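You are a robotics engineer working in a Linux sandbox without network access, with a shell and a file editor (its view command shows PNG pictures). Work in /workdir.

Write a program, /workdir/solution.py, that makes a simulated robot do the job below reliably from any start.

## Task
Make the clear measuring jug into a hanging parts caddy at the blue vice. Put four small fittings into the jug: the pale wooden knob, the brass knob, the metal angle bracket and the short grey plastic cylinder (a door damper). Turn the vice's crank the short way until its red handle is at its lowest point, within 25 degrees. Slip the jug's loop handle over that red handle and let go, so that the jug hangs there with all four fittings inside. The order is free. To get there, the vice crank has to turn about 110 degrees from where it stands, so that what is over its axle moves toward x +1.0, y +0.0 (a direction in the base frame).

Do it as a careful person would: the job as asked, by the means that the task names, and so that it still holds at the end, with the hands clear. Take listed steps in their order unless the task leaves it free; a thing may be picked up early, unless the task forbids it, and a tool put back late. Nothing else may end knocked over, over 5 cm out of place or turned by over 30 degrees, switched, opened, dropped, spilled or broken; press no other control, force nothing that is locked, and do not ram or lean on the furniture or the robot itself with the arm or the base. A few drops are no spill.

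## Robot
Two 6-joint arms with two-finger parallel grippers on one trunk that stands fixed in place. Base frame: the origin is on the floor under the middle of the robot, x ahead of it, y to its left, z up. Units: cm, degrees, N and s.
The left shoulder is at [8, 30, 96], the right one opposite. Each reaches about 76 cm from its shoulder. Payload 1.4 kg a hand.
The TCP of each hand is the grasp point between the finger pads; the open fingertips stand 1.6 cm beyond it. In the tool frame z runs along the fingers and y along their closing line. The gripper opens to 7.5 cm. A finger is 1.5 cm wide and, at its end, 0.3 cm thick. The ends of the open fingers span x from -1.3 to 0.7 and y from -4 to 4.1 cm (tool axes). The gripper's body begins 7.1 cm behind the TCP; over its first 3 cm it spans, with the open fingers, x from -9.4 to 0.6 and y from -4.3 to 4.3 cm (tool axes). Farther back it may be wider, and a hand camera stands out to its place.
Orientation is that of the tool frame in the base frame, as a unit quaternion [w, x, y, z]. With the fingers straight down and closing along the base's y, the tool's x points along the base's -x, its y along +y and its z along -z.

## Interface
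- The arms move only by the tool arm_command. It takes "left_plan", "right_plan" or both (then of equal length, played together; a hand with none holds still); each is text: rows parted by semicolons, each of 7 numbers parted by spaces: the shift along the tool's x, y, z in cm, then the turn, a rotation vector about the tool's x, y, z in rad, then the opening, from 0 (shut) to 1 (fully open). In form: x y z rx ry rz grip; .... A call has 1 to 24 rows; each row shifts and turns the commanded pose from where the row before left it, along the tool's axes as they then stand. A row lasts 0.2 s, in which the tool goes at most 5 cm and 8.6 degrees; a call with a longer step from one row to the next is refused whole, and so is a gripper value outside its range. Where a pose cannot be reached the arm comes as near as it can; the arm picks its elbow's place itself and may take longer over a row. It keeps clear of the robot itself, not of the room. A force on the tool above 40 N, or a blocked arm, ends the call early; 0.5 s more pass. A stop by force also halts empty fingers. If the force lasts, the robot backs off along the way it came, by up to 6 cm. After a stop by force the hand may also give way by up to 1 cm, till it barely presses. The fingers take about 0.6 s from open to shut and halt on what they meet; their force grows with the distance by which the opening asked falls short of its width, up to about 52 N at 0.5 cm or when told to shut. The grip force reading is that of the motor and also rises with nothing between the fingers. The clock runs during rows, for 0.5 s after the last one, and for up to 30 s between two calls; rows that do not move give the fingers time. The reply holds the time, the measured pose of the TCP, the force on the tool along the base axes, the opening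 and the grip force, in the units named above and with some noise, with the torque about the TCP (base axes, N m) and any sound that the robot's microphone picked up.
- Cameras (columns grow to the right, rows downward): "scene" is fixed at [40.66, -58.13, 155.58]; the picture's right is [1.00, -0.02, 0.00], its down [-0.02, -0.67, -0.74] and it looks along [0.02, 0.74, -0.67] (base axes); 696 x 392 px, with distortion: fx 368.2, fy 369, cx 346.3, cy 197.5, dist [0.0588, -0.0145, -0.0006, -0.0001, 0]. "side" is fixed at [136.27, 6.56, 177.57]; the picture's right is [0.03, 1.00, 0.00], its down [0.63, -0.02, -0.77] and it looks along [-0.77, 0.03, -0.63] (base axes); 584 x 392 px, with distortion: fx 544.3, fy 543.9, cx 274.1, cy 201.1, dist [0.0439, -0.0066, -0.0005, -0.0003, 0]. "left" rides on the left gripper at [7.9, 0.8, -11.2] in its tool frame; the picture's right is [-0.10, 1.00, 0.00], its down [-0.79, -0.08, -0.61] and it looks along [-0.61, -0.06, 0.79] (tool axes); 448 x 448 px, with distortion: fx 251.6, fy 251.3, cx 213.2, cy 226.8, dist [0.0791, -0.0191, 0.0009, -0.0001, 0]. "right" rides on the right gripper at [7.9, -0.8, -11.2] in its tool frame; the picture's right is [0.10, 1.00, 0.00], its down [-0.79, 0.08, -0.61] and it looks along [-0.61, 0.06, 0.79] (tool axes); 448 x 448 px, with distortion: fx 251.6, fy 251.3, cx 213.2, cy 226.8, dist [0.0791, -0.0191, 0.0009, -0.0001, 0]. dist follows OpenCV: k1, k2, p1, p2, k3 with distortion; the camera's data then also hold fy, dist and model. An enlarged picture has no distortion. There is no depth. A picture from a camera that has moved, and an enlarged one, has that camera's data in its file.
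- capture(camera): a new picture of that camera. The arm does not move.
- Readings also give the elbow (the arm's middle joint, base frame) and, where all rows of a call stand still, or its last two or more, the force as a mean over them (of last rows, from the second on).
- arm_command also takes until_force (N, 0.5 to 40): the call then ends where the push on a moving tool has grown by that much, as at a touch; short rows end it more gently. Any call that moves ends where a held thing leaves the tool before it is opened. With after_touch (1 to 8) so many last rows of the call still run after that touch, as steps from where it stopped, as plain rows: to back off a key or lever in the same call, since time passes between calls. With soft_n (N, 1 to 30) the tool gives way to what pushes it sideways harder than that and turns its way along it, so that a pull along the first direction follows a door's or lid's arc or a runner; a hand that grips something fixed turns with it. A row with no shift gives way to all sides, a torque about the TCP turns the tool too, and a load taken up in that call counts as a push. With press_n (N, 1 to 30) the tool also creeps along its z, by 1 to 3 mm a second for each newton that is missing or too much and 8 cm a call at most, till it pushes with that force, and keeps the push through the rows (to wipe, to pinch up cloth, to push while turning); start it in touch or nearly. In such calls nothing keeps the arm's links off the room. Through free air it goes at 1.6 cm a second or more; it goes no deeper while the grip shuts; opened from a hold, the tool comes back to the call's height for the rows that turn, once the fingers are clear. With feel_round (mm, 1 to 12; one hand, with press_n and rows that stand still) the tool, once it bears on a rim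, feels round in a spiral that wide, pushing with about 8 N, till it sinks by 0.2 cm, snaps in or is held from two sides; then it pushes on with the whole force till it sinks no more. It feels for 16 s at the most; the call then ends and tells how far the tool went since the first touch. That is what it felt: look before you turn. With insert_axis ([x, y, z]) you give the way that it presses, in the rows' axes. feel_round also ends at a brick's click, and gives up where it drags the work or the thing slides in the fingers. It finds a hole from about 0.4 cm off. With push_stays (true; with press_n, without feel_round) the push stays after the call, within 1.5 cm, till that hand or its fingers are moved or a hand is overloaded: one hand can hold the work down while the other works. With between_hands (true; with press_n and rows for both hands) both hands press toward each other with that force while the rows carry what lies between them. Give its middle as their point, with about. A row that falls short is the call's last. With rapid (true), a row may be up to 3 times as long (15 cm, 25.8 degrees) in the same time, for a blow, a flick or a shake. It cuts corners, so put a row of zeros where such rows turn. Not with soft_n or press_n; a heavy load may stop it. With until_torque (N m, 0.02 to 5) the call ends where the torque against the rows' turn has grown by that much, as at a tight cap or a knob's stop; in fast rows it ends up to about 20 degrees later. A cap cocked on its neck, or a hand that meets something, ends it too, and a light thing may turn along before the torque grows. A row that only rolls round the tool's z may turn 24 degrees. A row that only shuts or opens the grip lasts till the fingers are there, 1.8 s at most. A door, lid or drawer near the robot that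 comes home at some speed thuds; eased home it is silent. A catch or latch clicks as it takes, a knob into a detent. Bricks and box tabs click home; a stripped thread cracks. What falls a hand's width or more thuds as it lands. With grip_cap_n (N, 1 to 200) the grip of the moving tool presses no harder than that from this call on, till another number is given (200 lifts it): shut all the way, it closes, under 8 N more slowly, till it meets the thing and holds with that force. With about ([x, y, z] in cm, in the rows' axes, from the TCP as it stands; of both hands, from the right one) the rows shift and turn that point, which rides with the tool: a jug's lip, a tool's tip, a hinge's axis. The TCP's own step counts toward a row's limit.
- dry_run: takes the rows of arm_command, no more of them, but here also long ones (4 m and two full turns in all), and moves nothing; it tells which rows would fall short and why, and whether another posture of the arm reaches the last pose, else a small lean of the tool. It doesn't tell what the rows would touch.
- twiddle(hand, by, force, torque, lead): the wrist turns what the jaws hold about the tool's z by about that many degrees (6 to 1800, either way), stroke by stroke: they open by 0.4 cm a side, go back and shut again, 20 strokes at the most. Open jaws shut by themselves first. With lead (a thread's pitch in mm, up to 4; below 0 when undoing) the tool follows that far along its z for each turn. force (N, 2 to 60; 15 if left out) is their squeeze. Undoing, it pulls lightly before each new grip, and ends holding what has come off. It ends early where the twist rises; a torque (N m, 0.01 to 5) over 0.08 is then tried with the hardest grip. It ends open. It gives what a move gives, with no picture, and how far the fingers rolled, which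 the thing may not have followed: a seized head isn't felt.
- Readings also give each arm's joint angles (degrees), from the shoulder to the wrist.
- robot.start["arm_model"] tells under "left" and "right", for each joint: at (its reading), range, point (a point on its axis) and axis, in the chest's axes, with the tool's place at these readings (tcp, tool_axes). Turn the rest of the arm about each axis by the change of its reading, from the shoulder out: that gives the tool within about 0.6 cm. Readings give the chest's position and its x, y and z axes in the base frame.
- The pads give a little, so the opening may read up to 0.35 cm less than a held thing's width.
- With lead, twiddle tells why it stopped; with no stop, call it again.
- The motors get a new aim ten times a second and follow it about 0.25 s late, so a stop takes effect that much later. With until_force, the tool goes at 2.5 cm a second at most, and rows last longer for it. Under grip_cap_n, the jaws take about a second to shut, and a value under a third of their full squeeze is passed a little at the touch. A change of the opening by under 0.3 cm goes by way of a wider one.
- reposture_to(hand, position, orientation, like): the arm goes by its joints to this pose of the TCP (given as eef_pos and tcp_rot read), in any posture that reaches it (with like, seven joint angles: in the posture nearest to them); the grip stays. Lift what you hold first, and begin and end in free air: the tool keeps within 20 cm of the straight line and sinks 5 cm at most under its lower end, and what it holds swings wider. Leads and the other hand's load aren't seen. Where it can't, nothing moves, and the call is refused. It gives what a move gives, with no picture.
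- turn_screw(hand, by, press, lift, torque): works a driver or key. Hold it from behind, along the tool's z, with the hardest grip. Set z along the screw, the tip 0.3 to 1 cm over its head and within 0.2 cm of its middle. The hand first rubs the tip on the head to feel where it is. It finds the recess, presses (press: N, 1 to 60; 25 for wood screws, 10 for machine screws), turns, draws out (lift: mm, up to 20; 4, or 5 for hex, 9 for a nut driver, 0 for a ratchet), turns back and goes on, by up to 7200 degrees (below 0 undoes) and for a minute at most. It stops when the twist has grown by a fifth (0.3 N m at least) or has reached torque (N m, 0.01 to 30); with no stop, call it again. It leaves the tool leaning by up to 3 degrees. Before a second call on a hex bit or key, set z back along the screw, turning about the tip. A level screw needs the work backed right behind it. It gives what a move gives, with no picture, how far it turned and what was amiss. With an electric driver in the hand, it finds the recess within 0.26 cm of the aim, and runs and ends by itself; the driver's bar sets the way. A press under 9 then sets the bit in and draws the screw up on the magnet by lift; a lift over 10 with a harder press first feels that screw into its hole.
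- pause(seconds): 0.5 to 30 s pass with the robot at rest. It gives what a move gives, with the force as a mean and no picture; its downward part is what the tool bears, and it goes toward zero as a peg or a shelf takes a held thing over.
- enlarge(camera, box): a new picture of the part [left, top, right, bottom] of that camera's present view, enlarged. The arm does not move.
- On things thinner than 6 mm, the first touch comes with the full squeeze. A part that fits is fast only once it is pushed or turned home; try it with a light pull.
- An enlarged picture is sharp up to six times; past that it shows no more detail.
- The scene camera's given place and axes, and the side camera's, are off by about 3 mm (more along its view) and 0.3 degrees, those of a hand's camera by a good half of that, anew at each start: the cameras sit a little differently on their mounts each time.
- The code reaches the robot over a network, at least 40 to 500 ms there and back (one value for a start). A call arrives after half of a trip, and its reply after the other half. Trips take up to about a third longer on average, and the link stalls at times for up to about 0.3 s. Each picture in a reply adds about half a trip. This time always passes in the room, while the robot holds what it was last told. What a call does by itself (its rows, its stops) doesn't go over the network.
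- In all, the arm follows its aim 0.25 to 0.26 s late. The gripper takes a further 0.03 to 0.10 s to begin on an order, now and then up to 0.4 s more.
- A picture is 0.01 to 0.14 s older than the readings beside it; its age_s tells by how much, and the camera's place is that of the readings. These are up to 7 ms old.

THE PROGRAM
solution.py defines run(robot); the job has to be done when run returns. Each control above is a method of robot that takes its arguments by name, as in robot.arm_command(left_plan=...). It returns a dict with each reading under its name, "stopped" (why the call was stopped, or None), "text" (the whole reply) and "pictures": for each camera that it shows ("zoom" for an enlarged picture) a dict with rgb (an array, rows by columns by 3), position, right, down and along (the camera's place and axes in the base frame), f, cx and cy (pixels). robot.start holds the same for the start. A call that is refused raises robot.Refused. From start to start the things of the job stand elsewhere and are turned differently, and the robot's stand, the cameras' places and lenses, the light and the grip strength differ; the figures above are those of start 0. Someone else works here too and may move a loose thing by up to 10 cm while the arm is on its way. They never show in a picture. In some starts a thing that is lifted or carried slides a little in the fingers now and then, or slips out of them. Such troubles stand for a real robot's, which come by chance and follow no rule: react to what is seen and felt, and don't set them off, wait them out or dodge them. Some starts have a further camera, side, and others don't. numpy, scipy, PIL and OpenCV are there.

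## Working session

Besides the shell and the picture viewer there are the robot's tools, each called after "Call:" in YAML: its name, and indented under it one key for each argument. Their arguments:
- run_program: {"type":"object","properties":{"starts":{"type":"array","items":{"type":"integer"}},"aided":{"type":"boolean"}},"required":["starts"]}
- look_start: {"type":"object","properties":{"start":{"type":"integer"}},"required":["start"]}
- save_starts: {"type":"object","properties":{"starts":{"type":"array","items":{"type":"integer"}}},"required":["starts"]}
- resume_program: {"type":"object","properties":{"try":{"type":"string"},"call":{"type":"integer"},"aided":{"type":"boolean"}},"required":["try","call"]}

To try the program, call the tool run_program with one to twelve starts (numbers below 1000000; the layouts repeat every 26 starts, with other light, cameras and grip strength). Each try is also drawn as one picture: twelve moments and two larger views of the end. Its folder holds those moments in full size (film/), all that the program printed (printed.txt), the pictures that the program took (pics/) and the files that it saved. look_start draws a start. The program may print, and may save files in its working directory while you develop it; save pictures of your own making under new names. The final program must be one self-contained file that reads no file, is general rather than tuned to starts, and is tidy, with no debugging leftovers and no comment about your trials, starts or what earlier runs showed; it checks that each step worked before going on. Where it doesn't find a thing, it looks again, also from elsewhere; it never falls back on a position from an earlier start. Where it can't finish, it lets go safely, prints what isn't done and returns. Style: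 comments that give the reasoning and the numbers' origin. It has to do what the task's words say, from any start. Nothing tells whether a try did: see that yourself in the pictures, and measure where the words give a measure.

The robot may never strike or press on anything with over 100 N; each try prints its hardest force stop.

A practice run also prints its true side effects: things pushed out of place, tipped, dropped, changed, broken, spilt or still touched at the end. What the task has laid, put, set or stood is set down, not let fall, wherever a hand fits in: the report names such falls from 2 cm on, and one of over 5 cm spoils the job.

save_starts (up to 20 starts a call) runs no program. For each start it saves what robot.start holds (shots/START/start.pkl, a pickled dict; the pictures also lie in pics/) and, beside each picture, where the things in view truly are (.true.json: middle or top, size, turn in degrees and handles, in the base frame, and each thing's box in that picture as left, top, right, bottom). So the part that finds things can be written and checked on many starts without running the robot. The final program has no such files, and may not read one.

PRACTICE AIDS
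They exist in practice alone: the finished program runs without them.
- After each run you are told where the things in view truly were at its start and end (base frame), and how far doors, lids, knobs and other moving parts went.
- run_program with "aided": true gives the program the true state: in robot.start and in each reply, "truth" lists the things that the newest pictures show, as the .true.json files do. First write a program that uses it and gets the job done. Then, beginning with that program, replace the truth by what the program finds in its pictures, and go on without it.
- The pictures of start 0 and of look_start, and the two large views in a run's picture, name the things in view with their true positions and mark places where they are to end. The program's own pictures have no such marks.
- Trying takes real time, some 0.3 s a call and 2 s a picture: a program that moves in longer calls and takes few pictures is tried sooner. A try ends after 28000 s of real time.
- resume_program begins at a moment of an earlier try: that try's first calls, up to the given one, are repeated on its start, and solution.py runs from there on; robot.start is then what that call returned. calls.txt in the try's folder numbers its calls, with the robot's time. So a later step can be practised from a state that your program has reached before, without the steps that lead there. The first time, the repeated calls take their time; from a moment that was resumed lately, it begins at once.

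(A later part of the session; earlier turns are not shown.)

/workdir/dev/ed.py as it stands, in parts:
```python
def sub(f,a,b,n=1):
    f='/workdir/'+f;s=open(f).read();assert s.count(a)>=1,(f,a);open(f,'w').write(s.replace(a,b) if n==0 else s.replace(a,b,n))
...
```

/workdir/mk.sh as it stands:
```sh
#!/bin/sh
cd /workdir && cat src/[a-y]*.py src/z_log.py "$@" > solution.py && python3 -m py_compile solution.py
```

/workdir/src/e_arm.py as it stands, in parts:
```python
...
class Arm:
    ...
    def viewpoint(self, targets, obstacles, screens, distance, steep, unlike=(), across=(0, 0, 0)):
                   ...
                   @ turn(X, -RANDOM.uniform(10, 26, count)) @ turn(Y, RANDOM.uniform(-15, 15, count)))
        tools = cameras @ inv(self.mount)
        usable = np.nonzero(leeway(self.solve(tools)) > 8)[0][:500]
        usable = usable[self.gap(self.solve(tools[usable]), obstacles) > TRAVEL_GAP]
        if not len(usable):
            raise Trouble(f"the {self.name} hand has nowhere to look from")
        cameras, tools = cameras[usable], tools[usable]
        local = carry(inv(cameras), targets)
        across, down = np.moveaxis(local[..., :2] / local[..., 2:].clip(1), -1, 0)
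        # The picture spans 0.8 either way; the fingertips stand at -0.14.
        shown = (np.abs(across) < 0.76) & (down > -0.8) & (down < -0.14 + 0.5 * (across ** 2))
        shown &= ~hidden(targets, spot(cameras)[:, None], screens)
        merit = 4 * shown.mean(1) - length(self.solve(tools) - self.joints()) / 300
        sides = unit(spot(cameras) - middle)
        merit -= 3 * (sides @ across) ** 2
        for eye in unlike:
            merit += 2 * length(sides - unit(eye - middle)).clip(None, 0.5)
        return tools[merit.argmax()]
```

```bash
cd /workdir && cat src/g_steps.py
```

```text
# ---------------------------------------------------------------- the job

JUG_MASS, FITTING_MASS = 0.13, 0.023    # kg, as the joints' sag shows them; a fitting's mean
VICE_MARKS = np.concatenate([s.points[s.points[:, Z] > s.high[Z] - 0.1][:4] for s in VICE[:4]])


def patch(x0, x1, y0, y1, heights=(1.0,)):
    """Points to look at, with some of the vice, since that calibrates a view."""
    return np.r_[np.stack(grid(np.linspace(x0, x1, 4), np.linspace(y0, y1, 5), heights), 1), VICE_MARKS[::3]]


# The free parts of the bench: before, beside and behind the vice.
FITTING_ZONES = [patch(-15, -9, 8, 32), patch(-15, 6, 25, 40), patch(-15, 12, 38, 56), patch(6, 15, 10, 38)]
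JUG_ZONES = [patch(-12, 8, y, y + 24, (0, JUG_HEIGHT)) for y in (29, 40, 22)]


class Job(Workplace):
    def __init__(self, robot, bench):
        super().__init__(robot, bench)
        # The hand nearer to the free part of the bench does the filling.
        self.filler = min(self.arms, key=lambda arm: length(arm.shoulder() - [0, 40, 0]))
        self.turned = self.hung = False
        self.filled = set()
        self.doubts = []                # places where a close look failed to show a thing
        self.decoys = []                # places where nothing was to be seen or felt
        self.taken_from = None          # pose in which what a hand holds stood on the bench
        self.grasp = None               # the tool's pose in the frame of that thing
        self.posts = []                 # where the hanging was last watched from

    # ------------------------------------------------------------ getting about

    def travel(self, arm, goal, speed=BRISK):
        """Go to a pose, over rather than past the standing jug, since someone may shift that."""
        ends = spot(np.array([arm.tool(), goal]))

        def high(tools):
            tcp = spot(tools)
            floor = (ends[:, Z] - 1.5 + cdist(tcp[:, :2], ends[:, :2])).min(1)
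            near = length(tcp[:, :2] - spot(self.jug)[:2]) < 18
            return ~near | (tcp[:, Z] > floor.clip(None, JUG_HEIGHT + 3))

        standing = self.jug is not None and slant(self.jug) < 5
        arm.travel(goal, self.obstacles(arm), speed, high if standing else None)

    def park(self, arm):
        """Draw a hand back to its own side, out of the other's way."""
        goal = (inv(self.bench) @ shift(6, 30 * arm.side, 105) @ turn(Z, 30 * arm.side)
                @ shift(28) @ turn(Y, -25) @ DOWN)
        if apart(arm.tool(), goal)[0] > 4:
            self.travel(arm, goal)

    def view_of(self, arm, targets, distance, steep, unlike=()):
        self.travel(arm, arm.viewpoint(targets, self.obstacles(arm), VICE, distance, steep, unlike))
        return arm.look()

    def doubted_before(self, pose):
        """Note a failed close look. A thing found there twice from afar is trusted all the same."""
        before = any(length(spot(pose) - place) < 0.9 for place in self.doubts)
        self.doubts.append(spot(pose))
        return before

    # ------------------------------------------------------------ the crank

    def measure_crank(self, arm):
        targets = np.r_[np.repeat(peg_points(self.crank), 3, 0), VICE_MARKS]
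        eyes = []
        for _ in range(4):
            view = self.view_of(arm, targets, 28, (20, 60), eyes)
            angle = crank_angle(view) if view.calibrated else None
            if angle is not None:
                self.crank = angle
                return
            eyes.append(view.eye)
        raise Trouble("the crank's red handle is not to be seen")

    def turn_crank(self):
        arm = max(self.arms, key=lambda arm: self.crank_stroke(arm)[0])
        self.park(self.other(arm))
        self.measure_crank(arm)
        for _ in range(3):
            if self.crank > 170:
                break
            merit, stroke = self.crank_stroke(arm)
            if merit == -np.inf:
                break
            arm.grip(0)
            self.travel(arm, stroke[0] @ shift(-2, 0, -2))
            arm.slide(stroke[0] @ shift(-0.8))
            arm.follow(np.r_[[arm.joints()], arm.solve(stroke)], GENTLE)
            arm.settle(stroke[-1], 0.4)
            arm.slide(stroke[-1] @ shift(-1.5, 0, -3.5))
            self.crank = 180
            self.measure_crank(arm)
        self.turned = abs(self.crank - 180) < 20
        if not self.turned:
            raise Trouble("the crank did not come to its lowest point")

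    # ------------------------------------------------------------ finding things

    def find_jug(self, arm):
        """Look from above until it is clear where the jug stands and where its handle points."""
        self.jug, pose, eyes = None, None, []
        for zone in JUG_ZONES * 3:
            if pose is None:
                view = self.view_of(arm, zone, 40, (50, 89), eyes)
            else:
                x, y, _ = spot(pose)
                zone = patch(x - 8, x + 8, y - 8, y + 8, (3, JUG_HEIGHT))
                view = self.view_of(arm, zone, 33, (55, 89), eyes)
            pose, sure = locate_jug(view)
            if sure and arm.calibrated:
                self.jug = pose
                return
            eyes = eyes[-2:] + [view.eye]
        raise Trouble("the jug is not to be seen standing on the bench")

    def jug_in_place(self, arm):
        """From just over the jug, check that it has not been moved; if it has, find it anew."""
        seen = relocate_jug(arm.look(), self.jug)
        if seen is not None and apart(self.jug, seen)[0] < 1.0:
            self.jug = seen
        elif not self.doubted_before(self.jug):
            self.find_jug(arm)
            return False
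        return True

    def find_fittings(self, zones, wanted):
        """Look over zones until the wanted fittings are found; later looks take weaker fits."""
        eyes = []
        for zone in zones:
            missing = [name for name in wanted if name not in self.fittings]
            if missing:
                view = self.view_of(self.filler, zone, 29, (45, 89), eyes[-3:])
                taken = self.decoys + [spot(fitting.pose) for fitting in self.fittings.values()]
                least = 0.79 if len(eyes) < 4 else 0.7
                self.fittings.update(locate_fittings(view, missing, self.jug, taken, least))
                eyes.append(view.eye)

    # ------------------------------------------------------------ taking and leaving

    def take(self, arm, pose, grasp, balls, mass=0.0):
        """Come down on a thing that stands at pose, shut the fingers and lift it a little."""
        tool = pose @ grasp
        for height in (2.5, 0):
            arm.slide(shift(z=height) @ tool)
            arm.settle(shift(z=height) @ tool)
        arm.grip(0)
        self.taken_from = pose
        self.hold(arm, grasp, balls, mass)
        arm.slide(shift(z=2.5) @ tool, 1.0)

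    def hold(self, arm, grasp, balls, mass):
        self.grasp = grasp
        arm.hold(np.c_[carry(inv(grasp), balls[:, :3]), balls[:, 3]], mass)

    def bring(self, arm, pose, obstacles):
        """Carry what a hand holds to pose, tipping it hardly more than it is at either end."""
        most = max(slant(pose), slant(arm.tool() @ inv(self.grasp))) + 10
        arm.travel(pose @ self.grasp, obstacles, 2.0, lambda tools: slant(tools @ inv(self.grasp)) < most)

    def set_down(self, arm, pose):
        """Stand what a hand holds on the bench and let go."""
        tool = pose @ self.grasp
        self.bring(arm, shift(z=2.5) @ pose, self.obstacles(arm, jug=not arm.mass))
        arm.settle(shift(z=2.5) @ tool, 0.3)
        arm.slide(shift(z=0.5) @ tool)
        arm.mass = 0
        arm.slide(shift(z=-0.3) @ tool, 0.4)
        self.let_go(arm, shift(z=HOVER) @ tool)

    def let_go(self, arm, away):
        width = arm.width()
        arm.grip(width + 0.7)
        arm.hold()
        arm.grip(max(width + 1.3, RIM_OPENING))
        arm.slide(away)

    def free_hands(self):
        """After a trouble, put back whatever a hand still holds."""
        for arm in self.arms:
            if len(arm.load):
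                self.set_down(arm, self.taken_from)

    # ------------------------------------------------------------ filling

    def fetch(self, arm, name, tool, opening, width):
        """Pick a fitting up, after a close look at whether it still lies there."""
        believed = self.fittings[name]
        arm.opening = opening
        self.travel(arm, shift(z=HOVER) @ tool)
        pose, share = fit_fitting(arm.look(), believed.rest, spot(believed.pose), 1.2)
        del self.fittings[name]
        if share < 0.68:
            if not self.doubted_before(believed.pose):
                raise Trouble(f"the {name} is not where it was")
            pose = believed.pose
        if believed.rest.symmetry == 1:
            pose = shift(*spot(pose)) @ shift(*-spot(believed.pose)) @ believed.pose
        if apart(believed.pose, pose)[0] > 0.9 or apart(believed.pose, pose)[1] > 12:
            self.fittings[name] = Fitting(name, believed.rest, pose)
            return False
        self.take(arm, pose, inv(believed.pose) @ tool, believed.rest.balls)
        if arm.width() < width - 0.7:
            arm.hold()
            if share < 0.68:
                self.decoys.append(spot(pose))
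            raise Trouble(f"the fingers missed the {name}")
        arm.slide(shift(z=HOVER) @ pose @ self.grasp, 1.2)
        return True

    def put_in(self, arm, name, width):
        """Lower the fitting in the hand as deep into the jug as the hand goes, and let go."""
        opening = width + 1.0
        for _ in range(5):
            way, believed = self.way_in(arm, opening, arm.load), self.jug
            if way is None:
                raise Trouble("the jug is out of reach")
            self.travel(arm, way[0], 2.0)
            if self.jug_in_place(arm):
                break
        else:
            raise Trouble("the jug does not stay in place")
        above, deep = shift(*(spot(self.jug) - spot(believed))) @ way
        arm.settle(above, 0.3)
        try:
            arm.slide(between(above, deep, 0.6))
            arm.settle(between(above, deep, 0.6), 0.3)
            arm.slide(deep)
            arm.grip(opening)
            arm.hold()
        finally:
            # Over the jug's mouth, one that slips out lands inside as well.
            if not len(arm.load):
                self.filled.add(name)
            arm.slide(above, 1.2)

    def fill(self):
        arm = self.filler
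        self.park(self.other(arm))
        if self.jug is None:
            self.find_jug(arm)
        self.find_fittings(FITTING_ZONES[:2] + FITTING_ZONES * 2, [n for n in RESTS if n not in self.filled])
        for _ in range(12):
            if not self.fittings:
                break
            grips = {name: self.fitting_grip(arm, fitting) for name, fitting in self.fittings.items()}
            name = max(grips, key=lambda name: grips[name][0])
            merit, tool, opening, width = grips[name]
            if merit == -np.inf and length(spot(self.fittings[name].pose) - spot(self.jug)) > 20:
                self.fittings.clear()
                raise Trouble("no grip fits the " + " or the ".join(grips))
            if merit == -np.inf or self.way_in(arm, 2.5, np.array([[0, 0, 2.2, 1.7]])) is None:
                self.move_jug(hang=False)
                self.park(self.other(arm))
            elif self.fetch(arm, name, tool, opening, width):
                self.put_in(arm, name, width)
        # What is still on the bench is not in the jug, whatever the fingers felt.
        self.find_fittings(FITTING_ZONES[1::-1], list(RESTS))
        self.filled -= set(self.fittings)
        if self.fittings:
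            raise Trouble("the " + " and the ".join(self.fittings) + " stayed on the bench")

    # ------------------------------------------------------------ the jug

    def move_jug(self, hang=True):
        """Take the jug and hang it, or stand it where that or the filling will be easier."""
        if self.jug is None:
            self.find_jug(self.filler)
        arm, grasp, place = self.plan_jug(hang)
        self.park(self.other(arm))
        if not arm.calibrated:
            self.find_jug(arm)
        arm.opening = RIM_OPENING
        hover = shift(z=HOVER) @ self.jug @ grasp
        # From over its middle the camera has the whole rim in view.
        middle = shift(*(spot(self.jug) - spot(hover))[:2], 2) @ hover
        free, gap = arm.assess(middle[None, None], self.obstacles(arm))
        self.travel(arm, middle if comfort(free, gap, 1.5)[0] > -np.inf else hover)
        if not self.jug_in_place(arm):
            return
        arm.slide(shift(z=HOVER) @ self.jug @ grasp, 1.5)
        try:
            self.take(arm, self.jug, grasp, jug_balls(), JUG_MASS + FITTING_MASS * len(self.filled))
            if arm.width() < 0.1:
                arm.hold()
                raise Trouble("the fingers missed the jug's wall")
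            if place is None:
                self.hang(arm)
            else:
                self.set_down(arm, place)
        finally:
            if not self.hung and not len(arm.load):
                self.jug = None

    def post_watcher(self, arm, poses):
        """Bring the free hand to where it sees the handle's slot and the peg side by side."""
        watcher, tools = self.other(arm), np.r_[poses, poses[-1:] @ shift(z=HOVER)] @ self.grasp
        obstacles = self.obstacles(watcher) + [s for tool in tools[2:] for s in arm.as_obstacles(tool)]
        targets = np.r_[carry(poses[0], jug_balls()[::2, :3]), carry(poses[1], chain(HANDLE, 1)),
                        peg_points(self.crank), VICE_MARKS]
        screens = VICE + arm.as_screens(tools[0]) + arm.as_screens(tools[1])
        goal = watcher.viewpoint(targets, obstacles, screens, 28, (0, 80), self.posts, poses[0, :3, X])
        watcher.travel(goal, obstacles)
        self.posts = self.posts[-1:] + [spot(goal @ watcher.mount)]

    def watch(self, arm, believed, pivot):
        """The pose of the jug at the crank, as the free hand and the fixed cameras see it, or None."""
        views = [self.other(arm).look()]
        for name in ("scene", "side"):
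            if name in self.robot.start["pictures"]:
                picture = self.robot.start["pictures"][name]
                camera = inv(self.bench) @ camera_pose(picture)
                picture = enlarged(self.robot, name, peg_spot(self.crank, PEG_TIP) - [0, 0, 3], 15,
                                   View(picture, camera))
                views.append(View(picture, camera))
        # Only a view that shows the crank too tells where the jug is in relation to it.
        angles = [crank_angle(view, self.crank) for view in views]
        views = [view for view, angle in zip(views, angles) if angle is not None]
        if not views:
            return None
        self.crank = np.median([angle for angle in angles if angle is not None])
        return track_jug(views, believed, pivot, VICE + arm.as_screens(arm.tool()))

    def check_grasp(self, arm, poses):
        """See how the jug sits in the fingers, from another side if need be; returns its pose."""
        for _ in range(3):
            seen = self.watch(arm, arm.tool() @ inv(self.grasp), arm.tool())
            if seen is not None:
                self.hold(arm, inv(seen) @ arm.tool(), jug_balls(), arm.mass)
                return seen
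            self.post_watcher(arm, poses)
        raise Trouble("the jug in the hand is not to be seen")

    def hanging_way(self, arm):
        merit, poses = self.ways_to_hang(arm, self.grasp[None])
        if merit[0] == -np.inf:
            raise Trouble("the jug cannot be hung as it sits in the fingers")
        return poses[0]

    def slip_on(self, arm, poses):
        """Slide the handle onto the peg in short steps; returns whether it is seen to be on."""
        entry, on, _ = poses
        arm.settle(entry @ self.grasp, 0.3)
        for part in np.arange(1, 7) / 6:
            goal = between(entry, on, part) @ self.grasp
            if arm.nudge(goal) > 0.3:
                # Falling a whole step short means that the handle is up against the peg's tip.
                if part > 0.4 and goal[Y, 3] - arm.tool()[Y, 3] > 1.0:
                    return False
                arm.nudge(goal)
        peg = spot(inv(self.check_grasp(arm, poses)) @ shift(*peg_spot(self.crank, HANG_Y)))
        return (np.abs(peg - PEG_SLOT) < [1.4, 2.0, 2.5]).all()

    def lower_onto_peg(self, arm, poses):
        """Bring the peg into the handle's corner; returns whether the peg bears the jug."""
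        now = arm.tool() @ inv(self.grasp)
        seat = shift(*(peg_spot(self.crank, HANG_Y) - spot(now @ shift(*PEG_SEAT)))) @ now
        arm.nudge(seat @ self.grasp)
        mass, arm.mass = arm.mass, 0.0
        for depth in (0.5, 1.1):
            arm.slide(shift(z=-depth) @ seat @ self.grasp, 0.3)
            if arm.weigh() < mass / 2:
                return True
        arm.mass = mass
        arm.slide(poses[1] @ self.grasp, 0.5)
        return False

    def hang(self, arm):
        poses = self.hanging_way(arm)
        self.bring(arm, poses[0], self.obstacles(arm, jug=False))
        self.post_watcher(arm, poses)
        for _ in range(5):
            seen = self.check_grasp(arm, poses)
            poses = self.hanging_way(arm)
            distance, angle = apart(seen @ shift(*PEG_SLOT), poses[0] @ shift(*PEG_SLOT))
            if distance > 1.5 or angle > 6:
                self.bring(arm, poses[0], self.obstacles(arm, jug=False))
            elif self.slip_on(arm, poses) and self.lower_onto_peg(arm, poses):
                break
            else:
                arm.slide(poses[0] @ self.grasp, 0.6)
        else:
            raise Trouble("the jug's handle does not go onto the peg")
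        self.jug = arm.tool() @ inv(self.grasp)
        self.let_go(arm, self.jug @ shift(z=HOVER) @ self.grasp)
        self.robot.pause(seconds=2)
        pivot = shift(*peg_spot(self.crank, HANG_Y))
        self.jug = self.watch(arm, pivot @ turn(Y, -HANG_TILT) @ shift(*-PEG_SEAT), pivot)
        if self.jug is None:
            raise Trouble("the jug is not to be seen on the crank")
        self.hung = True

    def hang_jug(self):
        for _ in range(8):
            self.move_jug()
            if self.hung:
                return
        raise Trouble("the jug never came to stand where it can be hung from")

    # ------------------------------------------------------------ all together

    def attempt(self, step, tries):
        """Do a step, beginning it anew from what is then seen whenever something goes wrong."""
        for _ in range(tries):
            try:
                self.free_hands()
                return step()
            except Trouble as trouble:
                print("Trouble:", trouble)

    def withdraw(self):
        for arm in self.arms:
            self.park(arm)

    def work(self):
        self.attempt(self.turn_crank, 3)
        self.attempt(self.fill, 10)
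        if self.turned:
            self.attempt(self.hang_jug, 4)
        self.attempt(self.withdraw, 2)

    def left_undone(self):
        undone = [f"the {name} was not put into the jug" for name in RESTS if name not in self.filled]
        if not self.turned or abs(self.crank - 180) > 25:
            undone.append("the crank's handle is not at its lowest point")
        if not self.hung:
            undone.append("the jug does not hang on the crank")
        return undone


def run(robot):
    bench = find_bench(robot)
    if bench is None:
        print("Not done: the vice is not to be seen, so nothing was touched.")
        return
    job = Job(robot, bench)
    job.work()
    undone = job.left_undone()
    print("Not done: " + "; ".join(undone) + "." if undone else "Done.")
```

```bash
cd /workdir && cat src/c_view.py src/d1_vice.py
```

```text
# ---------------------------------------------------------------- pictures

DIRECTIONS = 16                         # edge directions told apart in a coarse search
CHANCE = 0.45                           # an edge less sure than this speaks against a fit


def camera_pose(picture):
    """Where the picture says that it was taken from, in the base frame."""
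    pose = shift(*picture["position"])
    axes = np.array([picture["right"], picture["down"], picture["along"]]).T
    pose[:3, :3] = Rotation.from_matrix(axes).as_matrix()
    return pose


class View:
    """An undistorted picture with the place of its camera."""

    FAINTEST = 0.03                     # a smaller step in tone may be grain

    def __init__(self, picture, camera):
        self.camera, self.focal = camera, picture["f"]
        self.centre = np.array([picture["cx"], picture["cy"]])
        self.rgb = cv2.GaussianBlur(picture["rgb"].astype(np.float32), (0, 0), 0.8)
        red, green, blue = cv2.split(self.rgb)
        total = red + green + blue + 30
        # Log brightness and two colour ratios: steps in these hardly depend on the light.
        self.tones = np.dstack([np.log(total), 2.5 * (red - blue) / total,
                                2.5 * (2 * green - red - blue) / total])
        self.free = np.zeros(total.shape, np.uint8)
        self.free[3:-3, 3:-3] = 1
        self.ridges = {}
        self.calibrated = False

    @property
    def eye(self):
        return spot(self.camera)

    def pixels(self, points):
        local = (points - self.eye) @ self.camera[:3, :3]
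        return self.centre + self.focal * local[..., :2] / local[..., 2:].clip(0.5)

    def scale(self, point):
        """Pixels per cm at a point."""
        return self.focal / max((point - self.eye) @ self.camera[:3, Z], 5)

    def slack(self, point, play):
        """Whole pixels that make up play cm at a point."""
        return int(np.clip(round(play * self.scale(point)), 1, 8))

    def reaches(self, point, *plays):
        """Search ranges in pixels for edges that may lie so many cm off."""
        return [int(np.clip(round(play * self.scale(point)), 3, 20)) for play in plays]

    def cover(self, bodies, margin):
        """Mask of the pixels that convex bodies (each as points) take up."""
        mask = np.zeros_like(self.free)
        for points in bodies:
            corners = self.pixels(points).clip(-9000, 9000).round().astype(np.int32)
            cv2.fillConvexPoly(mask, cv2.convexHull(corners), 1)
        return cv2.dilate(mask, np.ones((2 * margin + 1,) * 2)) > 0

    def cells(self, pixels):
        """Index of the nearest pixels; what lies outside goes to the border, which is not free."""
        rows, columns = self.free.shape
        whole = (pixels + 0.5).astype(np.int32)
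        return whole[..., 1].clip(0, rows - 1), whole[..., 0].clip(0, columns - 1)

    def sees(self, points):
        return self.free[self.cells(self.pixels(points))] > 0

    def normals(self, points, ways):
        """Picture directions across edges that run through points along ways."""
        run = unit(self.pixels(points + 0.01 * ways) - self.pixels(points))
        return np.stack([-run[..., 1], run[..., 0]], -1)

    def contrast(self, step):
        return length(step)

    def edge_maps(self, slack):
        """For each direction, how sure an edge within slack pixels is, from 0 to 1."""
        if slack not in self.ridges:
            gx, gy = (np.atleast_3d(cv2.Sobel(self.tones, -1, *order, scale=0.25))
                      for order in ((1, 0), (0, 1)))
            grain = max(2.5 * np.median(length(gx)), self.FAINTEST)
            disc = cv2.getStructuringElement(cv2.MORPH_ELLIPSE, (2 * slack + 1,) * 2)
            maps = []
            for angle in np.arange(DIRECTIONS) * 2 * np.pi / DIRECTIONS:
                c, s = math.cos(angle), math.sin(angle)
                step = (self.contrast(gx * c + gy * s) - 1.5 * length(gy * c - gx * s)).clip(0) ** 2
                sure = cv2.dilate(step / (step + grain ** 2), disc)
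                maps.append(cv2.GaussianBlur(sure, (0, 0), 0.4 + slack / 2))
            self.ridges[slack] = np.array(maps)
        return self.ridges[slack]

    def evidence(self, points, normals, slack):
        """How strongly the picture speaks for edges (... x n x 3); what it can't show counts 0."""
        cells = self.cells(self.pixels(points))
        direction = np.round(heading(normals) * DIRECTIONS / 360).astype(int) % DIRECTIONS
        return ((self.edge_maps(slack)[(direction, *cells)] - CHANCE) * self.free[cells]).sum(-1)

    def merits(self, edges, poses, slack):
        """Evidence for a model at poses that are all much like the middle one."""
        pose = poses[len(poses) // 2]
        points, ways = edges(spot(inv(pose) @ self.camera))
        return self.evidence(carry(poses, points), self.normals(carry(pose, points), rotate(pose, ways)),
                             slack)

    def nearest_edges(self, pixels, normals, reach):
        """Offset to the best edge along each normal, and a weight for its strength."""
        offsets = np.arange(-reach - 1, reach + 2)
        line = pixels[:, None] + offsets[:, None] * normals[:, None]
        sideways = (normals[:, ::-1] * [1, -1])[:, None]
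        profile = sum(cv2.remap(self.tones, (line + k * sideways).astype(np.float32), None,
                                cv2.INTER_LINEAR, borderMode=cv2.BORDER_REPLICATE)
                      for k in (-1.5, 0, 1.5)) / 3
        step = self.contrast(np.atleast_3d(profile[:, 2:] - profile[:, :-2])) / self.FAINTEST
        before, step, after, offsets = step[:, :-2], step[:, 1:-1], step[:, 2:], offsets[2:-2]
        peak = step * ((step >= before) & (step >= after))
        merit = peak / (peak + 4) * np.exp(-(offsets / reach) ** 2)
        best = np.arange(len(pixels)), merit.argmax(1)
        bend = np.minimum(before + after - 2 * step, -1e-6)[best]
        fraction = ((before - after)[best] / (2 * bend)).clip(-0.5, 0.5)
        return offsets[best[1]] + fraction, ((peak[best] - 1) / 3).clip(0, 1)


class HazeView(View):
    """A view in which only the edges of clear plastic count.

    Each layer of it lightens the darkest colour of what lies behind, so an
    edge has to rise toward the thing. That tells faint edges from wood grain.
    """

    FAINTEST = 0.015

    def __init__(self, view):
        vars(self).update(vars(view), tones=np.log(view.rgb.min(-1) + 10), ridges={})

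    def contrast(self, step):
        return step[..., 0].clip(0)


def align(views, edges, place, spread, reaches, start=None):
    """Fit a model's edges to those in the views.

    edges(eye) gives the model's edges in its own frame, place(x) its pose for
    the unknowns x, and spread their covariance about zero. The search range in
    pixels narrows through reaches. Returns x, the information that the pictures
    gave on it, and the share of the edges in sight that were met.
    """
    x = np.zeros(len(spread)) if start is None else np.array(start, float)
    prior = inv(spread)
    for reach in reaches:
        pose, matches = place(x), []
        for view in views:
            own, ways = edges(spot(inv(pose) @ view.camera))
            shown = view.sees(carry(pose, own))
            if shown.sum() > 8:
                points, ways = carry(pose, own[shown]), rotate(pose, ways[shown])
                pixels, normals = view.pixels(points), view.normals(points, ways)
                offsets, weights = view.nearest_edges(pixels, normals, reach)
                targets = pixels + offsets[:, None] * normals
                matches.append((view, own[shown], targets, normals, weights))
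        if not matches:
            return x, np.zeros_like(prior), 0.0

        def misses(x):
            return np.concatenate([((view.pixels(carry(place(x), own)) - targets) * normals).sum(1)
                                   for view, own, targets, normals, _ in matches])

        strength = np.concatenate([match[-1] for match in matches])
        noise, slope = max(reach / 4, 0.7), derivative(misses, x)
        for _ in range(4):
            miss = misses(x)
            # Neighbouring points share their errors, so eight count as one.
            weight = strength / (noise ** 2 + miss ** 2) / 8
            information = slope.T @ (slope * weight[:, None])
            x = x - np.linalg.solve(information + prior, slope.T @ (weight * miss) + prior @ x)
    return x, information, float(np.mean(strength * (np.abs(misses(x)) < 0.4 * reach)))


def unhidden(edges, pose, screens):
    """The edges of a model near pose, less those behind screens."""
    def seen(eye):
        points, ways = edges(eye)
        free = ~hidden(carry(pose, points), spot(pose @ shift(*eye)), screens)
        return points[free], ways[free]
    return seen


def vice_edges(eye):
    """Edges of the vice without its crank, and of the bench corner under it."""
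    points, ways = outline(VICE + BOLTS + [BENCH_TOP], eye, 0.6)
    near = (points[:, X] < BENCH_BACK) & (points[:, Y] < 50)
    return points[near], ways[near]


# ---------------------------------------------------------------- finding the vice

def blueness(view):
    return (-view.tones[..., 1] / 0.3).clip(0, 1)


def redness(view):
    """The peg is as poor in green as in blue, unlike the wood around it."""
    return ((-view.tones[..., 2] - 0.25) / 0.3).clip(0, 1)


def peg_points(angle):
    """Points along the peg's axis (... x 6 x 3)."""
    return peg_spot(np.asarray(angle)[..., None], np.linspace(PEG_TIP + 0.8, PEG_ROOT - 0.8, 6))


def vice_guesses(view):
    """Places in the base frame where a blue body with a red peg fits the picture, best first."""
    inside = np.concatenate([(s.points[::len(s.points) // 8] + 0.6 * s.points.mean(0)) / 1.6
                             for s in VICE[:4]])
    around = chain([[-12, 0, 0], [-12, 30, 0], [12, 30, 0], [12, 0, 0]], 4)
    x, y, yaw = grid(np.arange(25, 95, 2), np.arange(-60, 70, 2), np.arange(0, 360, 15))
    poses = shift(z=BENCH_HEIGHT) @ stand(x, y, yaw)

    def mean(picture, points):
        smooth = cv2.GaussianBlur(picture * view.free, (0, 0), view.focal / 200)
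        return smooth[view.cells(view.pixels(carry(poses, points)))].mean(1)

    merit = (mean(blueness(view), inside) - mean(blueness(view), around)
             + mean(redness(view), peg_points(CRANK_START)))
    guesses = []
    for _ in range(4):
        best = merit.argmax()
        guesses.append(poses[best])
        merit[(np.hypot(x - x[best], y - y[best]) < 8) & (np.abs(wrap(yaw - yaw[best])) < 50)] = -9
    return guesses


def fit_vice(view, guess):
    """Refine a guess at the vice's pose on its edges; returns the pose and the fit's quality."""
    steps, fits = np.arange(-5, 5.1, 0.4), []
    x, y = grid(steps, steps)
    for yaw in range(-18, 19, 4):
        pose = guess @ shift(y=12) @ turn(Z, yaw) @ shift(y=-12)
        poses = pose @ shift(x, y)
        merit = view.merits(vice_edges, poses, view.slack(spot(guess), 0.3))
        fits.append((merit.max(), poses[merit.argmax()]))
    coarse = max(fits, key=lambda fit: fit[0])[1]

    def place(x):
        return coarse @ stand(*x[:3]) @ shift(z=x[3])

    x, _, quality = align([view], vice_edges, place, np.diag([1, 1, 4, 0.3]) ** 2, (10, 8, 6, 4, 3))
    return place(x), quality


def enlarged(robot, camera, middle=None, radius=None, wide=None):
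    """Picture of a camera's whole view, or of a ball that the view wide shows."""
    rows, columns = robot.start["pictures"][camera]["rgb"].shape[:2]
    size = np.array([columns, rows])
    low, high = np.zeros(2), size
    if wide is not None:
        # An enlarged picture keeps the camera's shape and gains nothing past six times.
        half = size * np.clip(radius * wide.scale(middle) / rows, 1 / 12, 1 / 2)
        centre = wide.pixels(middle).clip(half, size - half)
        low, high = centre - half, centre + half
    return robot.enlarge(camera=camera, box=[int(v) for v in (*low, *high)])["pictures"]["zoom"]


def find_vice(robot, camera):
    """The bench frame in the base frame, or None if this camera does not show the vice."""
    picture = enlarged(robot, camera)
    wide = View(picture, camera_pose(picture))
    best, best_quality = None, 0.45
    for guess in vice_guesses(wide):
        picture = enlarged(robot, camera, spot(guess @ shift(0, 10, 5)), 20, wide)
        pose, quality = fit_vice(View(picture, camera_pose(picture)), guess)
        if quality > best_quality:
            best, best_quality = pose, quality
        if quality > 0.65:
            break
    return best


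def find_bench(robot):
    """The bench frame, from the first camera that shows the vice; None if none does."""
    for camera in ("scene", "side"):
        if camera in robot.start["pictures"]:
            bench = find_vice(robot, camera)
            if bench is not None:
                return bench
    return None


def crank_angle(view, near=None):
    """The crank's angle as a view shows it, or None; the view is then made true at the crank."""
    if near is None:
        angles = np.arange(0, 360, 3)
        points = peg_points(angles)
        red = cv2.GaussianBlur(redness(view) * view.free, (0, 0), 0.4 * view.scale(points[0, 0]))
        near = angles[red[view.cells(view.pixels(points))].mean(1).argmax()]
    parts = [Solid(part) for part in CRANK_PARTS]
    edges = unhidden(lambda eye: outline(parts, eye, 0.25), crank_pose(near), VICE)
    x, information, quality = align(
        [view], edges, lambda x: shift(*x[:3]) @ crank_pose(near + x[3]), np.diag([0.25] * 3 + [6]) ** 2,
        view.reaches(spot(crank_pose(0)), 0.9, 0.6, 0.4, 0.25, 0.2))
    view.quality = quality
    if quality < 0.45 or information[3, 3] < 0.3:
        return None
    view.camera = shift(*-x[:3]) @ view.camera
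    return near + x[3]
```

```bash
cd /workdir && cat src/d2_things.py src/z_log.py dev/lib.py dev/ed.py && ./mk.sh && echo built
```

```text
# ---------------------------------------------------------------- finding the jug

BALL = np.concatenate([lathe(Z, (math.cos(a), math.sin(a)), sides=12) for a in np.linspace(-1.3, 1.3, 7)])
SECTION = HANDLE_DEPTH / 2 * BALL + np.sign(BALL.round(3)) * [0, (HANDLE_WIDTH - HANDLE_DEPTH) / 2, 0]
HANDLE_PARTS = [Solid(np.r_[a + SECTION, b + SECTION]) for a, b in zip(HANDLE, HANDLE[1:])]


def circle(angles, radius, height):
    """Points and directions on a circle round the z axis."""
    frames = turn(Z, angles)
    return spot(frames @ shift(radius, 0, height)), frames[..., :3, Y]


def wall_edges(eyes):
    """Rim, the foot's near side and both flanks of the jug, for eyes (... x 3) in its frame."""
    cone = JUG_FOOT + (JUG_RIM - JUG_FOOT) * eyes[..., Z:] / JUG_HEIGHT
    flank = np.degrees(np.arccos((cone / length(eyes[..., :2])[..., None]).clip(-0.9, 0.9)))
    heights = np.r_[np.full(48, JUG_HEIGHT), np.zeros(20), np.repeat(np.linspace(0.6, 13.4, 18), 2)]
    angles = np.concatenate([np.arange(48) * 7.5 + 0 * flank, np.linspace(-1, 1, 20) * flank,
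                             np.tile([1, -1], 18) * flank], -1)
    points, ways = circle(heading(eyes)[..., None] + angles, jug_radius(heights), heights)
    ways[..., 68:, :] = unit(points[..., 68:, :] - [0, 0, -JUG_FOOT * JUG_HEIGHT / (JUG_RIM - JUG_FOOT)])
    inward = np.where(heights[:, None] == JUG_HEIGHT, [0, 0, -1], [0, 0, 2] - points * [1, 1, 0])
    return points, clockwise(points, ways, eyes[..., None, :], inward)


def handle_edges(eye):
    """Edges that tell how the jug is turned: those of the handle and the spout's lip."""
    points, ways = outline(HANDLE_PARTS, eye, 0.5)
    outside = length(points[:, :2]) > JUG_RIM + 0.2
    lip = circle(180 + SPOUT[:, 0], JUG_RIM + SPOUT[:, 1], JUG_HEIGHT)[0]
    along = clockwise(lip, unit(np.gradient(lip, axis=0)), eye, [0.4, 0, -1])
    return np.r_[points[outside], lip], np.r_[ways[outside], along]


def jug_edges(eye):
    points, ways = wall_edges(eye)
    plain = (np.abs(heading(points)) < 180 - SPOUT[-1, 0]) | (points[:, Z] < JUG_HEIGHT - 4)
    return tuple(np.r_[a[plain], b] for a, b in zip((points, ways), handle_edges(eye)))


def fit_standing_jug(view, place):
    """Pose and quality of the fit to a jug that stands near place; the camera's height may be off."""
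    def pose(x):
        return place @ stand(*x[:3]) @ shift(z=x[3])

    reaches = view.reaches(spot(place @ shift(z=JUG_HEIGHT)), 0.7, 0.5, 0.3, 0.25)
    x, _, quality = align([view], jug_edges, pose, np.diag([0.6, 0.6, 4, 0.3]) ** 2, reaches)
    return place @ stand(*x[:3]), quality


def locate_jug(view):
    """The standing jug's pose, or None; and whether the view settles which way its handle points."""
    view = HazeView(view)
    places = shift(*grid(np.arange(BENCH_FRONT + 2, BENCH_BACK - 3, 0.5), np.arange(14, BENCH_WALL - 4, 0.5)))
    points, ways = wall_edges(view.eye - spot(places))
    points = carry(places, points)
    slack = view.slack(points.mean((0, 1)), 0.25)
    place = places[view.evidence(points, view.normals(points, ways), slack).argmax()]
    x = align([view], wall_edges, lambda x: place @ shift(*x), np.diag([0.6, 0.6]) ** 2, (8, 5, 4))[0]
    yaws = np.arange(0, 360, 4)
    poses = place @ stand(*x, yaws)
    merit = np.array([view.merits(handle_edges, pose[None], slack)[0] for pose in poses])
    rival = merit[np.abs(wrap(yaws - yaws[merit.argmax()])) > 20].max()
    pose, quality = fit_standing_jug(view, poses[merit.argmax()])
    shown = view.sees(carry(pose, jug_edges(spot(inv(pose) @ view.camera))[0])).mean()
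    view.note = (quality, shown, merit.max(), rival)
    if quality < 0.5 or shown < 0.45:
        return None, False
    return pose, merit.max() > max(rival, 2) + 7


def relocate_jug(view, believed):
    """The pose of a jug that stands within 1.5 cm of where it is believed to, or None."""
    view, steps = HazeView(view), np.linspace(-1.5, 1.5, 13)
    places = shift(*grid(steps, steps, [-0.4, 0, 0.4])) @ believed
    slack = view.slack(spot(believed @ shift(z=JUG_HEIGHT)), 0.2)
    best = places[view.merits(jug_edges, places, slack).argmax()]
    pose, quality = fit_standing_jug(view, best @ shift(z=-best[Z, 3]))
    view.note = (quality,)
    return pose if quality > 0.45 else None


def track_jug(views, believed, pivot, screens):
    """The pose of a jug that is held or hung at pivot and may have swung about that frame's y."""
    views, steps = [HazeView(view) for view in views], np.linspace(-1.2, 1.2, 7)
    edges = unhidden(jug_edges, believed, screens)
    fits = []
    for swing in range(-24, 25, 3):
        poses = shift(*grid(steps, steps, steps)) @ pivot @ turn(Y, swing) @ inv(pivot) @ believed
        merit = sum(view.merits(edges, poses, view.slack(spot(believed), 0.25)) for view in views)
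        # Of two fits that are about as good, the nearer one is the likelier.
        merit -= 3 * length(spot(poses - poses[len(poses) // 2])) ** 2 + (swing / 10) ** 2
        fits.append((merit.max(), poses[merit.argmax()]))
    coarse = max(fits, key=lambda fit: fit[0])[1]

    def place(x):
        return pivot @ motion(x[:6]) @ inv(pivot) @ coarse @ turn(Z, x[6])

    spread = np.diag([0.4, 0.4, 0.4, 1.5, 3, 1.5, 4]) ** 2
    x, _, quality = align(views, edges, place, spread, (8, 6, 5, 4, 3, 3))
    track_jug.note = (quality,)
    return place(x) if quality > 0.3 else None


# ---------------------------------------------------------------- finding the fittings

def busy_spots(view, jug):
    """Places on the bench where a view shows more than its plain top, busiest first."""
    xs, ys = np.arange(BENCH_FRONT, BENCH_BACK, 0.5), np.arange(BENCH_END, BENCH_WALL, 0.5)
    points = np.stack(grid(xs, ys, [0.7]), 1)
    top = box(BENCH_FRONT + 0.5, BENCH_BACK, BENCH_END + 0.5, BENCH_WALL, 0, 0)
    screens = [s.points for s in VICE] + [carry(jug, s.points) for s in HANDLE_PARTS]
    screens.append(carry(jug, lathe(Z, (JUG_FOOT, 0), (JUG_RIM, JUG_HEIGHT))))
    plain = view.cover([top], 0) & ~view.cover(screens, 3) & (view.free > 0)
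    steps = [length(cv2.Sobel(view.tones, -1, *order, scale=0.25)) for order in ((1, 0), (0, 1))]
    busy = cv2.blur((np.hypot(*steps) - 0.05).clip(0, 0.15) * plain, (5, 5))
    busy = busy[view.cells(view.pixels(points))] * view.sees(points)
    busy = cv2.GaussianBlur(busy.reshape(len(xs), -1), (0, 0), 2.5).ravel()
    # From farther than 45 cm a fitting takes up too few pixels to be told.
    busy[length(points - view.eye) > 45] = 0
    spots = []
    while len(spots) < 10 and busy.max() > 0.003:
        spots.append(points[busy.argmax()])
        busy[length(points - spots[-1]) < 3.5] = 0
    return spots


def fit_fitting(view, rest, middle, radius):
    """The best pose of a resting shape near a point, and the share of its outline that is met."""
    def whole(eye):
        return outline(rest.solids, eye, 0.25)

    steps, fits = np.arange(-radius, radius + 0.1, 0.3), []
    places = shift(*grid(middle[X] + steps, middle[Y] + steps))
    for yaw in range(0, rest.symmetry, 10):
        poses = places @ turn(Z, yaw)
        edges = unhidden(whole, poses[len(poses) // 2], VICE[:4])
        merit = view.merits(edges, poses, view.slack(middle, 0.15))
        fits.append((merit.max(), poses[merit.argmax()]))
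    coarse = max(fits, key=lambda fit: fit[0])[1]
    edges, eye = unhidden(whole, coarse, VICE[:4]), spot(inv(coarse) @ view.camera)
    x, _, quality = align([view], edges, lambda x: coarse @ stand(*x), np.diag([0.4, 0.4, 8]) ** 2,
                          view.reaches(middle, 0.5, 0.35, 0.25, 0.2))
    shown = view.sees(carry(coarse, edges(eye)[0])).sum() / len(whole(eye)[0])
    return coarse @ stand(*x), quality * min(shown + 0.15, 1)


def locate_fittings(view, wanted, jug, taken, least):
    """The wanted fittings of whose outline a view shows least, away from the taken places."""
    found, taken = {}, list(taken)

    def vacant(point):
        return (length(point - spot(jug)) > JUG_FOOT + 0.5
                and all(length((point - other)[:2]) > 2.2 for other in taken))

    def possible(rest, pose):
        points = carry(pose, rest.balls[:, :3])
        on_bench = pose[X, 3] > BENCH_FRONT and pose[Y, 3] > BENCH_END
        return on_bench and vacant(spot(pose)) and min(s.distance(points).min() for s in VICE) > -0.6

    spots = busy_spots(view, jug)
    for kinds in (slice(0, 1), slice(1, None)):
        rests = {rest for name in wanted if name not in found for rest in RESTS[name][kinds]}
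        fits = [(*fit_fitting(view, rest, middle, 2.4), rest)
                for middle in spots if vacant(middle) for rest in rests]
        for pose, share, rest in sorted(fits, key=lambda fit: -fit[1]):
            names = [name for name in wanted if name not in found and rest in RESTS[name]]
            if share > least and names and possible(rest, pose):
                found[names[0]] = Fitting(names[0], rest, pose)
                found[names[0]].share = share
                taken.append(spot(pose))
    return found
import pickle,time,traceback
np.set_printoptions(precision=2,suppress=True,linewidth=170)
class Logged:
    def __init__(s,robot):
        s._r=robot;s.start=robot.start;s.Refused=robot.Refused;s.log=[];s.truth={};s.t=0;s.note(robot.start)
        s.log.append(dict(call='start',kw={},r=robot.start))
    def note(s,r):
        seen={};s.t=r.get('t',s.t)
        for t in r.get('truth') or []: seen.setdefault(t['name'],[]).append(t)
        s.truth.update(seen)
    def __getattr__(s,name):
        def call(**kw):
            r=getattr(s._r,name)(**kw);s.log.append(dict(call=name,kw=kw,r=r));s.note(r)
            if r.get('stopped'): say('STOP',r['stopped'])
            return r
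        return call
    def mark(s,tag,**kw): s.log.append(dict(call='mark',tag=tag,t=s.t,**kw))
    def save(s): pickle.dump(s.log,open('log.pkl','wb'))
LINES=[]
def say(*a):
    LINES.append('%3.0f '%R.t+' '.join('%.2f'%x if isinstance(x,(float,np.floating)) else str(x) for x in a))
def tbench():
    c=R.truth['vice crank'][0];return shift(*c['pivot'][:2],86)@turn(Z,heading(np.array(c['axis']))-90)
def tjug():
    j=R.truth['measuring jug'][0];c=np.array(j['centre']);h=np.array(j['handles'][0])-c
    rot=turn(Z,heading(h))@turn(Y,-(math.degrees(math.asin(h[2]/length(h)))-5.3)) if j['tilt']>2 else turn(Z,j['yaw'])
    return inv(tbench())@shift(*c)@rot@shift(-1.5,0,-7.25)
def jerr(P,at=EYE):
    return '' if P is None or not R.truth else 'err '+str(amount(inv(tjug()@at)@P@at).round(1))
def pack(v): return dict(camera=v.camera.copy(),free=np.packbits(v.free),i=v.index,calibrated=v.calibrated)
def wrapf(owner,name,after):
    f=getattr(owner,name) if owner else globals()[name]
    def g(*a,**k):
        before=[pack(x) for x in a if isinstance(x,View)] or [pack(x) for x in (a[0] if isinstance(a[0],list) else [])]
        r=f(*a,**k);after(r,before,*a,**k);return r
    setattr(owner,name,g) if owner else globals().update({name:g})
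_vi=View.__init__
def vi(s,p,c):
    _vi(s,p,c);s.index=max(i for i,l in enumerate(R.log) if l['call'] in('enlarge','start'))
View.__init__=vi
_hi=HazeView.__init__
def hi(s,v): _hi(s,v);globals().update(LAST=s)
HazeView.__init__=hi
_look=Arm.look
def look(self):
    self.quality=-1;before=self.tool();v=_look(self)
    R.mark('look',arm=self.name,camera=v.camera,errors=self.errors.copy(),quality=self.quality,width=self.width(),tool=self.tool())
    say(' look',self.name[0],'q',self.quality,v.calibrated,'moved',*apart(before,self.tool()),'eye',v.eye.round());return v
Arm.look=look
def tj(): return tjug() if R.truth else None
wrapf(None,'locate_jug',lambda r,b,v:(R.mark('locate_jug',views=b,result=r,true=tj()),say('locate_jug',np.array(LAST.note),r[1],'' if r[0] is None else (spot(r[0])[:2].round(1),round(heading(r[0][:3,0]))),jerr(r[0]))))
wrapf(None,'relocate_jug',lambda r,b,v,P:(R.mark('relocate_jug',views=b,result=r,believed=P,true=tj()),say('relocate_jug',LAST.note[0],None if r is None else np.array(apart(r,P)),jerr(r))))
wrapf(None,'track_jug',lambda r,b,v,P,pv,sc:(R.mark('track_jug',views=b,result=r,believed=P,pivot=pv,screens=[s.points for s in sc],true=tj(),crank=JOB.crank),say('track_jug',len(v),track_jug.note[0],None if r is None else amount(inv(P@shift(*PEG_SLOT))@r@shift(*PEG_SLOT)).round(1),jerr(r,shift(*PEG_SLOT)))))
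wrapf(None,'crank_angle',lambda r,b,v,near=None:(R.mark('crank_angle',views=b,result=r,near=near),say('crank',r,'q',v.quality,(v.eye-spot(b[0]['camera'])).round(2),R.truth['vice crank'][0]['now'] if R.truth else '')))
wrapf(None,'locate_fittings',lambda r,b,v,w,J,t,l:(R.mark('locate_fittings',views=b,wanted=w,jug=J,taken=t,result={n:f.pose for n,f in r.items()}),say('fittings',*[f'{n[:3]}{RESTS[n].index(f.rest)} {f.share:.2f} {spot(f.pose)[:2].round(1)}' for n,f in r.items()])))
wrapf(None,'fit_fitting',lambda r,b,v,rest,m,rad:rad<2 and (R.mark('fit_fitting',views=b,middle=m,result=r,rest=[(n,rs.index(rest)) for n,rs in RESTS.items() if rest in rs][0]),say('close fit',r[1],(spot(r[0])-m)[:2])))
wrapf(Job,'take',lambda r,b,s,arm,*a:say('took',arm.name,arm.width(),'mass',arm.weigh()))
wrapf(Job,'put_in',lambda r,b,s,arm,n,w:say('PUT IN',n))
wrapf(Job,'set_down',lambda r,b,s,arm,p:say('set down',spot(p)))
wrapf(Job,'slip_on',lambda r,b,s,arm,p:say('slip_on',r,'tilt',slant(p[0]),arm.width()))
wrapf(Job,'lower_onto_peg',lambda r,b,s,arm,p:say('lowered',r,arm.weigh()))
wrapf(Job,'bring',lambda r,b,s,arm,p,o:say('brought',arm.width(),'mass',arm.weigh(),amount(inv(p)@arm.tool()@inv(s.grasp))))
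wrapf(Job,'plan_jug',lambda r,b,s,h=True:say('plan',r[0].name,round(heading(spot(r[1]))),round(180-slant(r[1])),None if r[2] is None else spot(r[2])))
wrapf(Arm,'nudge',lambda r,b,s,g:s.mass and g[1,3]<5 and say('  nudge',(spot(s.tool())-spot(g))))
wrapf(Job,'__init__',lambda r,b,s,robot,bench:(globals().update(JOB=s),R.mark('bench',bench=bench),R.truth and say('bench err',amount(inv(tbench())@bench))))
_run=run;_print=print
def print(*a): say(*a);_print('%.0f'%R.t,*a)
def run(robot):
    global R
    R=Logged(robot);t0=time.time()
    try: _run(R)
    except Exception: LINES.append(traceback.format_exc());_print(LINES[-1][-600:])
    finally:
        R.save();open('trace.txt','w').write('\n'.join(LINES)+'\nreal s %d\n'%(time.time()-t0))
import glob,pickle,json,sys,time,os
sys.path.insert(0,'/workdir')
exec(''.join(open(f).read() for f in sorted(glob.glob('/workdir/src/[a-y]*.py'))))
from mont import mont
np.set_printoptions(precision=2,suppress=True,linewidth=170)
def truths(s):
    T={}
    for c in ['scene','side','left','right']:
        try: th=json.load(open(f'/workdir/shots/{s}/pics/000_{c}.true.json'))['things']
        except Exception: continue
        for t in th: T[(t['name'],tuple(t['centre']))]=t
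    return list(T.values())
def named(th,n): return [t for t in th if t['name']==n]
def true_bench(th):
    c=named(th,'vice crank')[0];return shift(*c['pivot'][:2],86)@turn(Z,heading(np.array(c['axis']))-90)
def true_jug(th):
    j=named(th,'measuring jug')[0];return shift(*j['centre'][:2],86)@turn(Z,j['yaw'])@shift(-1.5)
class Mock:
    def __init__(s,k): s.start=pickle.load(open(f'/workdir/shots/{k}/start.pkl','rb'))
def load(d): return pickle.load(open(f'/workdir/runs/{d}/log.pkl','rb'))
def tagged(L,tag): return [L[i+1]['r']['pictures']['zoom'] for i,l in enumerate(L) if l['call']=='mark' and l['tag']==tag]
def looks(L): return [(L[i-1]['r']['pictures']['zoom'],l,L[i-1]['r'].get('truth')) for i,l in enumerate(L) if l['call']=='mark' and l['tag']=='look']
def bgr(p,g=.7,k=1): return cv2.resize((255*(p['rgb'][:,:,::-1]/255.)**g).astype(np.uint8),None,fx=k,fy=k,interpolation=cv2.INTER_CUBIC)
def dots(im,view,P,col=(0,255,0),k=1):
    for x,y in (view.pixels(P)+.5)*k-.5:
        if abs(x)<5000 and abs(y)<5000: cv2.circle(im,(int(round(x)),int(round(y))),1 if k>1.5 else 0,col,-1)
    return im
def undist(p):
    K=np.array([[p['f'],0,p['cx']],[0,p['fy'],p['cy']],[0,0,1]]);N=K.copy();N[1,1]=p['f']
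    return dict(p,rgb=cv2.undistort(p['rgb'],K,p['dist'],None,N))
def true_fittings(th,B,names=None):
    out={};kn=['first knob','second knob']
    for t in th:
        n={'door damper':'damper','angle bracket':'bracket'}.get(t['name']) or (kn.pop(0) if t['name']=='door knob' else None)
        if n: out[n]=Fitting(n,RESTS[n][0],inv(B)@shift(*t['centre'][:2],86)@turn(Z,t['yaw']))
    return out
def desc(g): return f"phi {heading(spot(g)):.0f} tilt {180-slant(g):.0f}"
def view_of_look(k):
    p,m,_=k;v=View(p,m['camera']);v.calibrated=m['quality']>=0.6
    tool=m['tool'];v.free[v.cover([carry(tool,part) for part in hand_parts(m['width'])],5)]=0;v.pic=p
    return v
def crop(v,P,r,size=330,g=.8):
    c=v.pixels(P);h=r*v.scale(P);k=size/(2*h);M=np.array([[k,0,(h-c[0])*k],[0,k,(h-c[1])*k]])
    im=cv2.warpAffine(bgr(v.pic,g),M,(size,size),flags=cv2.INTER_CUBIC)
    def draw(Q,col=(0,255,0)):
        for x,y in v.pixels(Q)*k+M[:,2]:
            if abs(x)<5000 and abs(y)<5000: cv2.circle(im,(int(round(x)),int(round(y))),1,col,-1)
    return im,draw
def tours():
    out=[]
    for o in pickle.load(open('/workdir/dev/tours.pkl','rb')):
        v=view_of_look((o['p'],dict(camera=o['camera'],quality=1,tool=o['tool'],width=7.5),None));v.d=o['d'];v.things=o['things'];out.append(v)
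    return out
def unpack(L,b):
    l=L[b['i']];p=l['r']['pictures']['zoom'];v=View(p,b['camera'].copy());v.pic=p;v.calibrated=b['calibrated']
    v.free=np.unpackbits(b['free'])[:v.free.size].reshape(v.free.shape);return v
def marks(L,tag): return [l for l in L if l['call']=='mark' and l['tag']==tag]
def sub(f,a,b,n=1):
    f='/workdir/'+f;s=open(f).read();assert s.count(a)>=1,(f,a);open(f,'w').write(s.replace(a,b) if n==0 else s.replace(a,b,n))
def cut(f,a,b,new):
    f='/workdir/'+f;s=open(f).read();i=s.index(a);j=s.index(b,i) if b else len(s);open(f,'w').write(s[:i]+new+s[j:])
built
```

```bash
cd /workdir && python3 - <<'E'
exec(open('dev/ed.py').read())
sub('src/e_arm.py',"""        across, down = np.moveaxis(local[..., :2] / local[..., 2:].clip(1), -1, 0)""","""        right, down = np.moveaxis(local[..., :2] / local[..., 2:].clip(1), -1, 0)""")
sub('src/e_arm.py',"""(np.abs(across) < 0.76) & (down > -0.8) & (down < -0.14 + 0.5 * (across ** 2))""","""(np.abs(right) < 0.76) & (down > -0.8) & (down < -0.14 + 0.5 * right ** 2)""")
E
./mk.sh && ls runs
```

```text
003_start17
004_start17
005_start9
006_start10
006_start16
006_start4
006_start7
007_start14
008_start20
008_start4
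009_start0
009_start6
010_start1
010_start11
010_start13
010_start17
010_start2
010_start3
010_start5
010_start8
```

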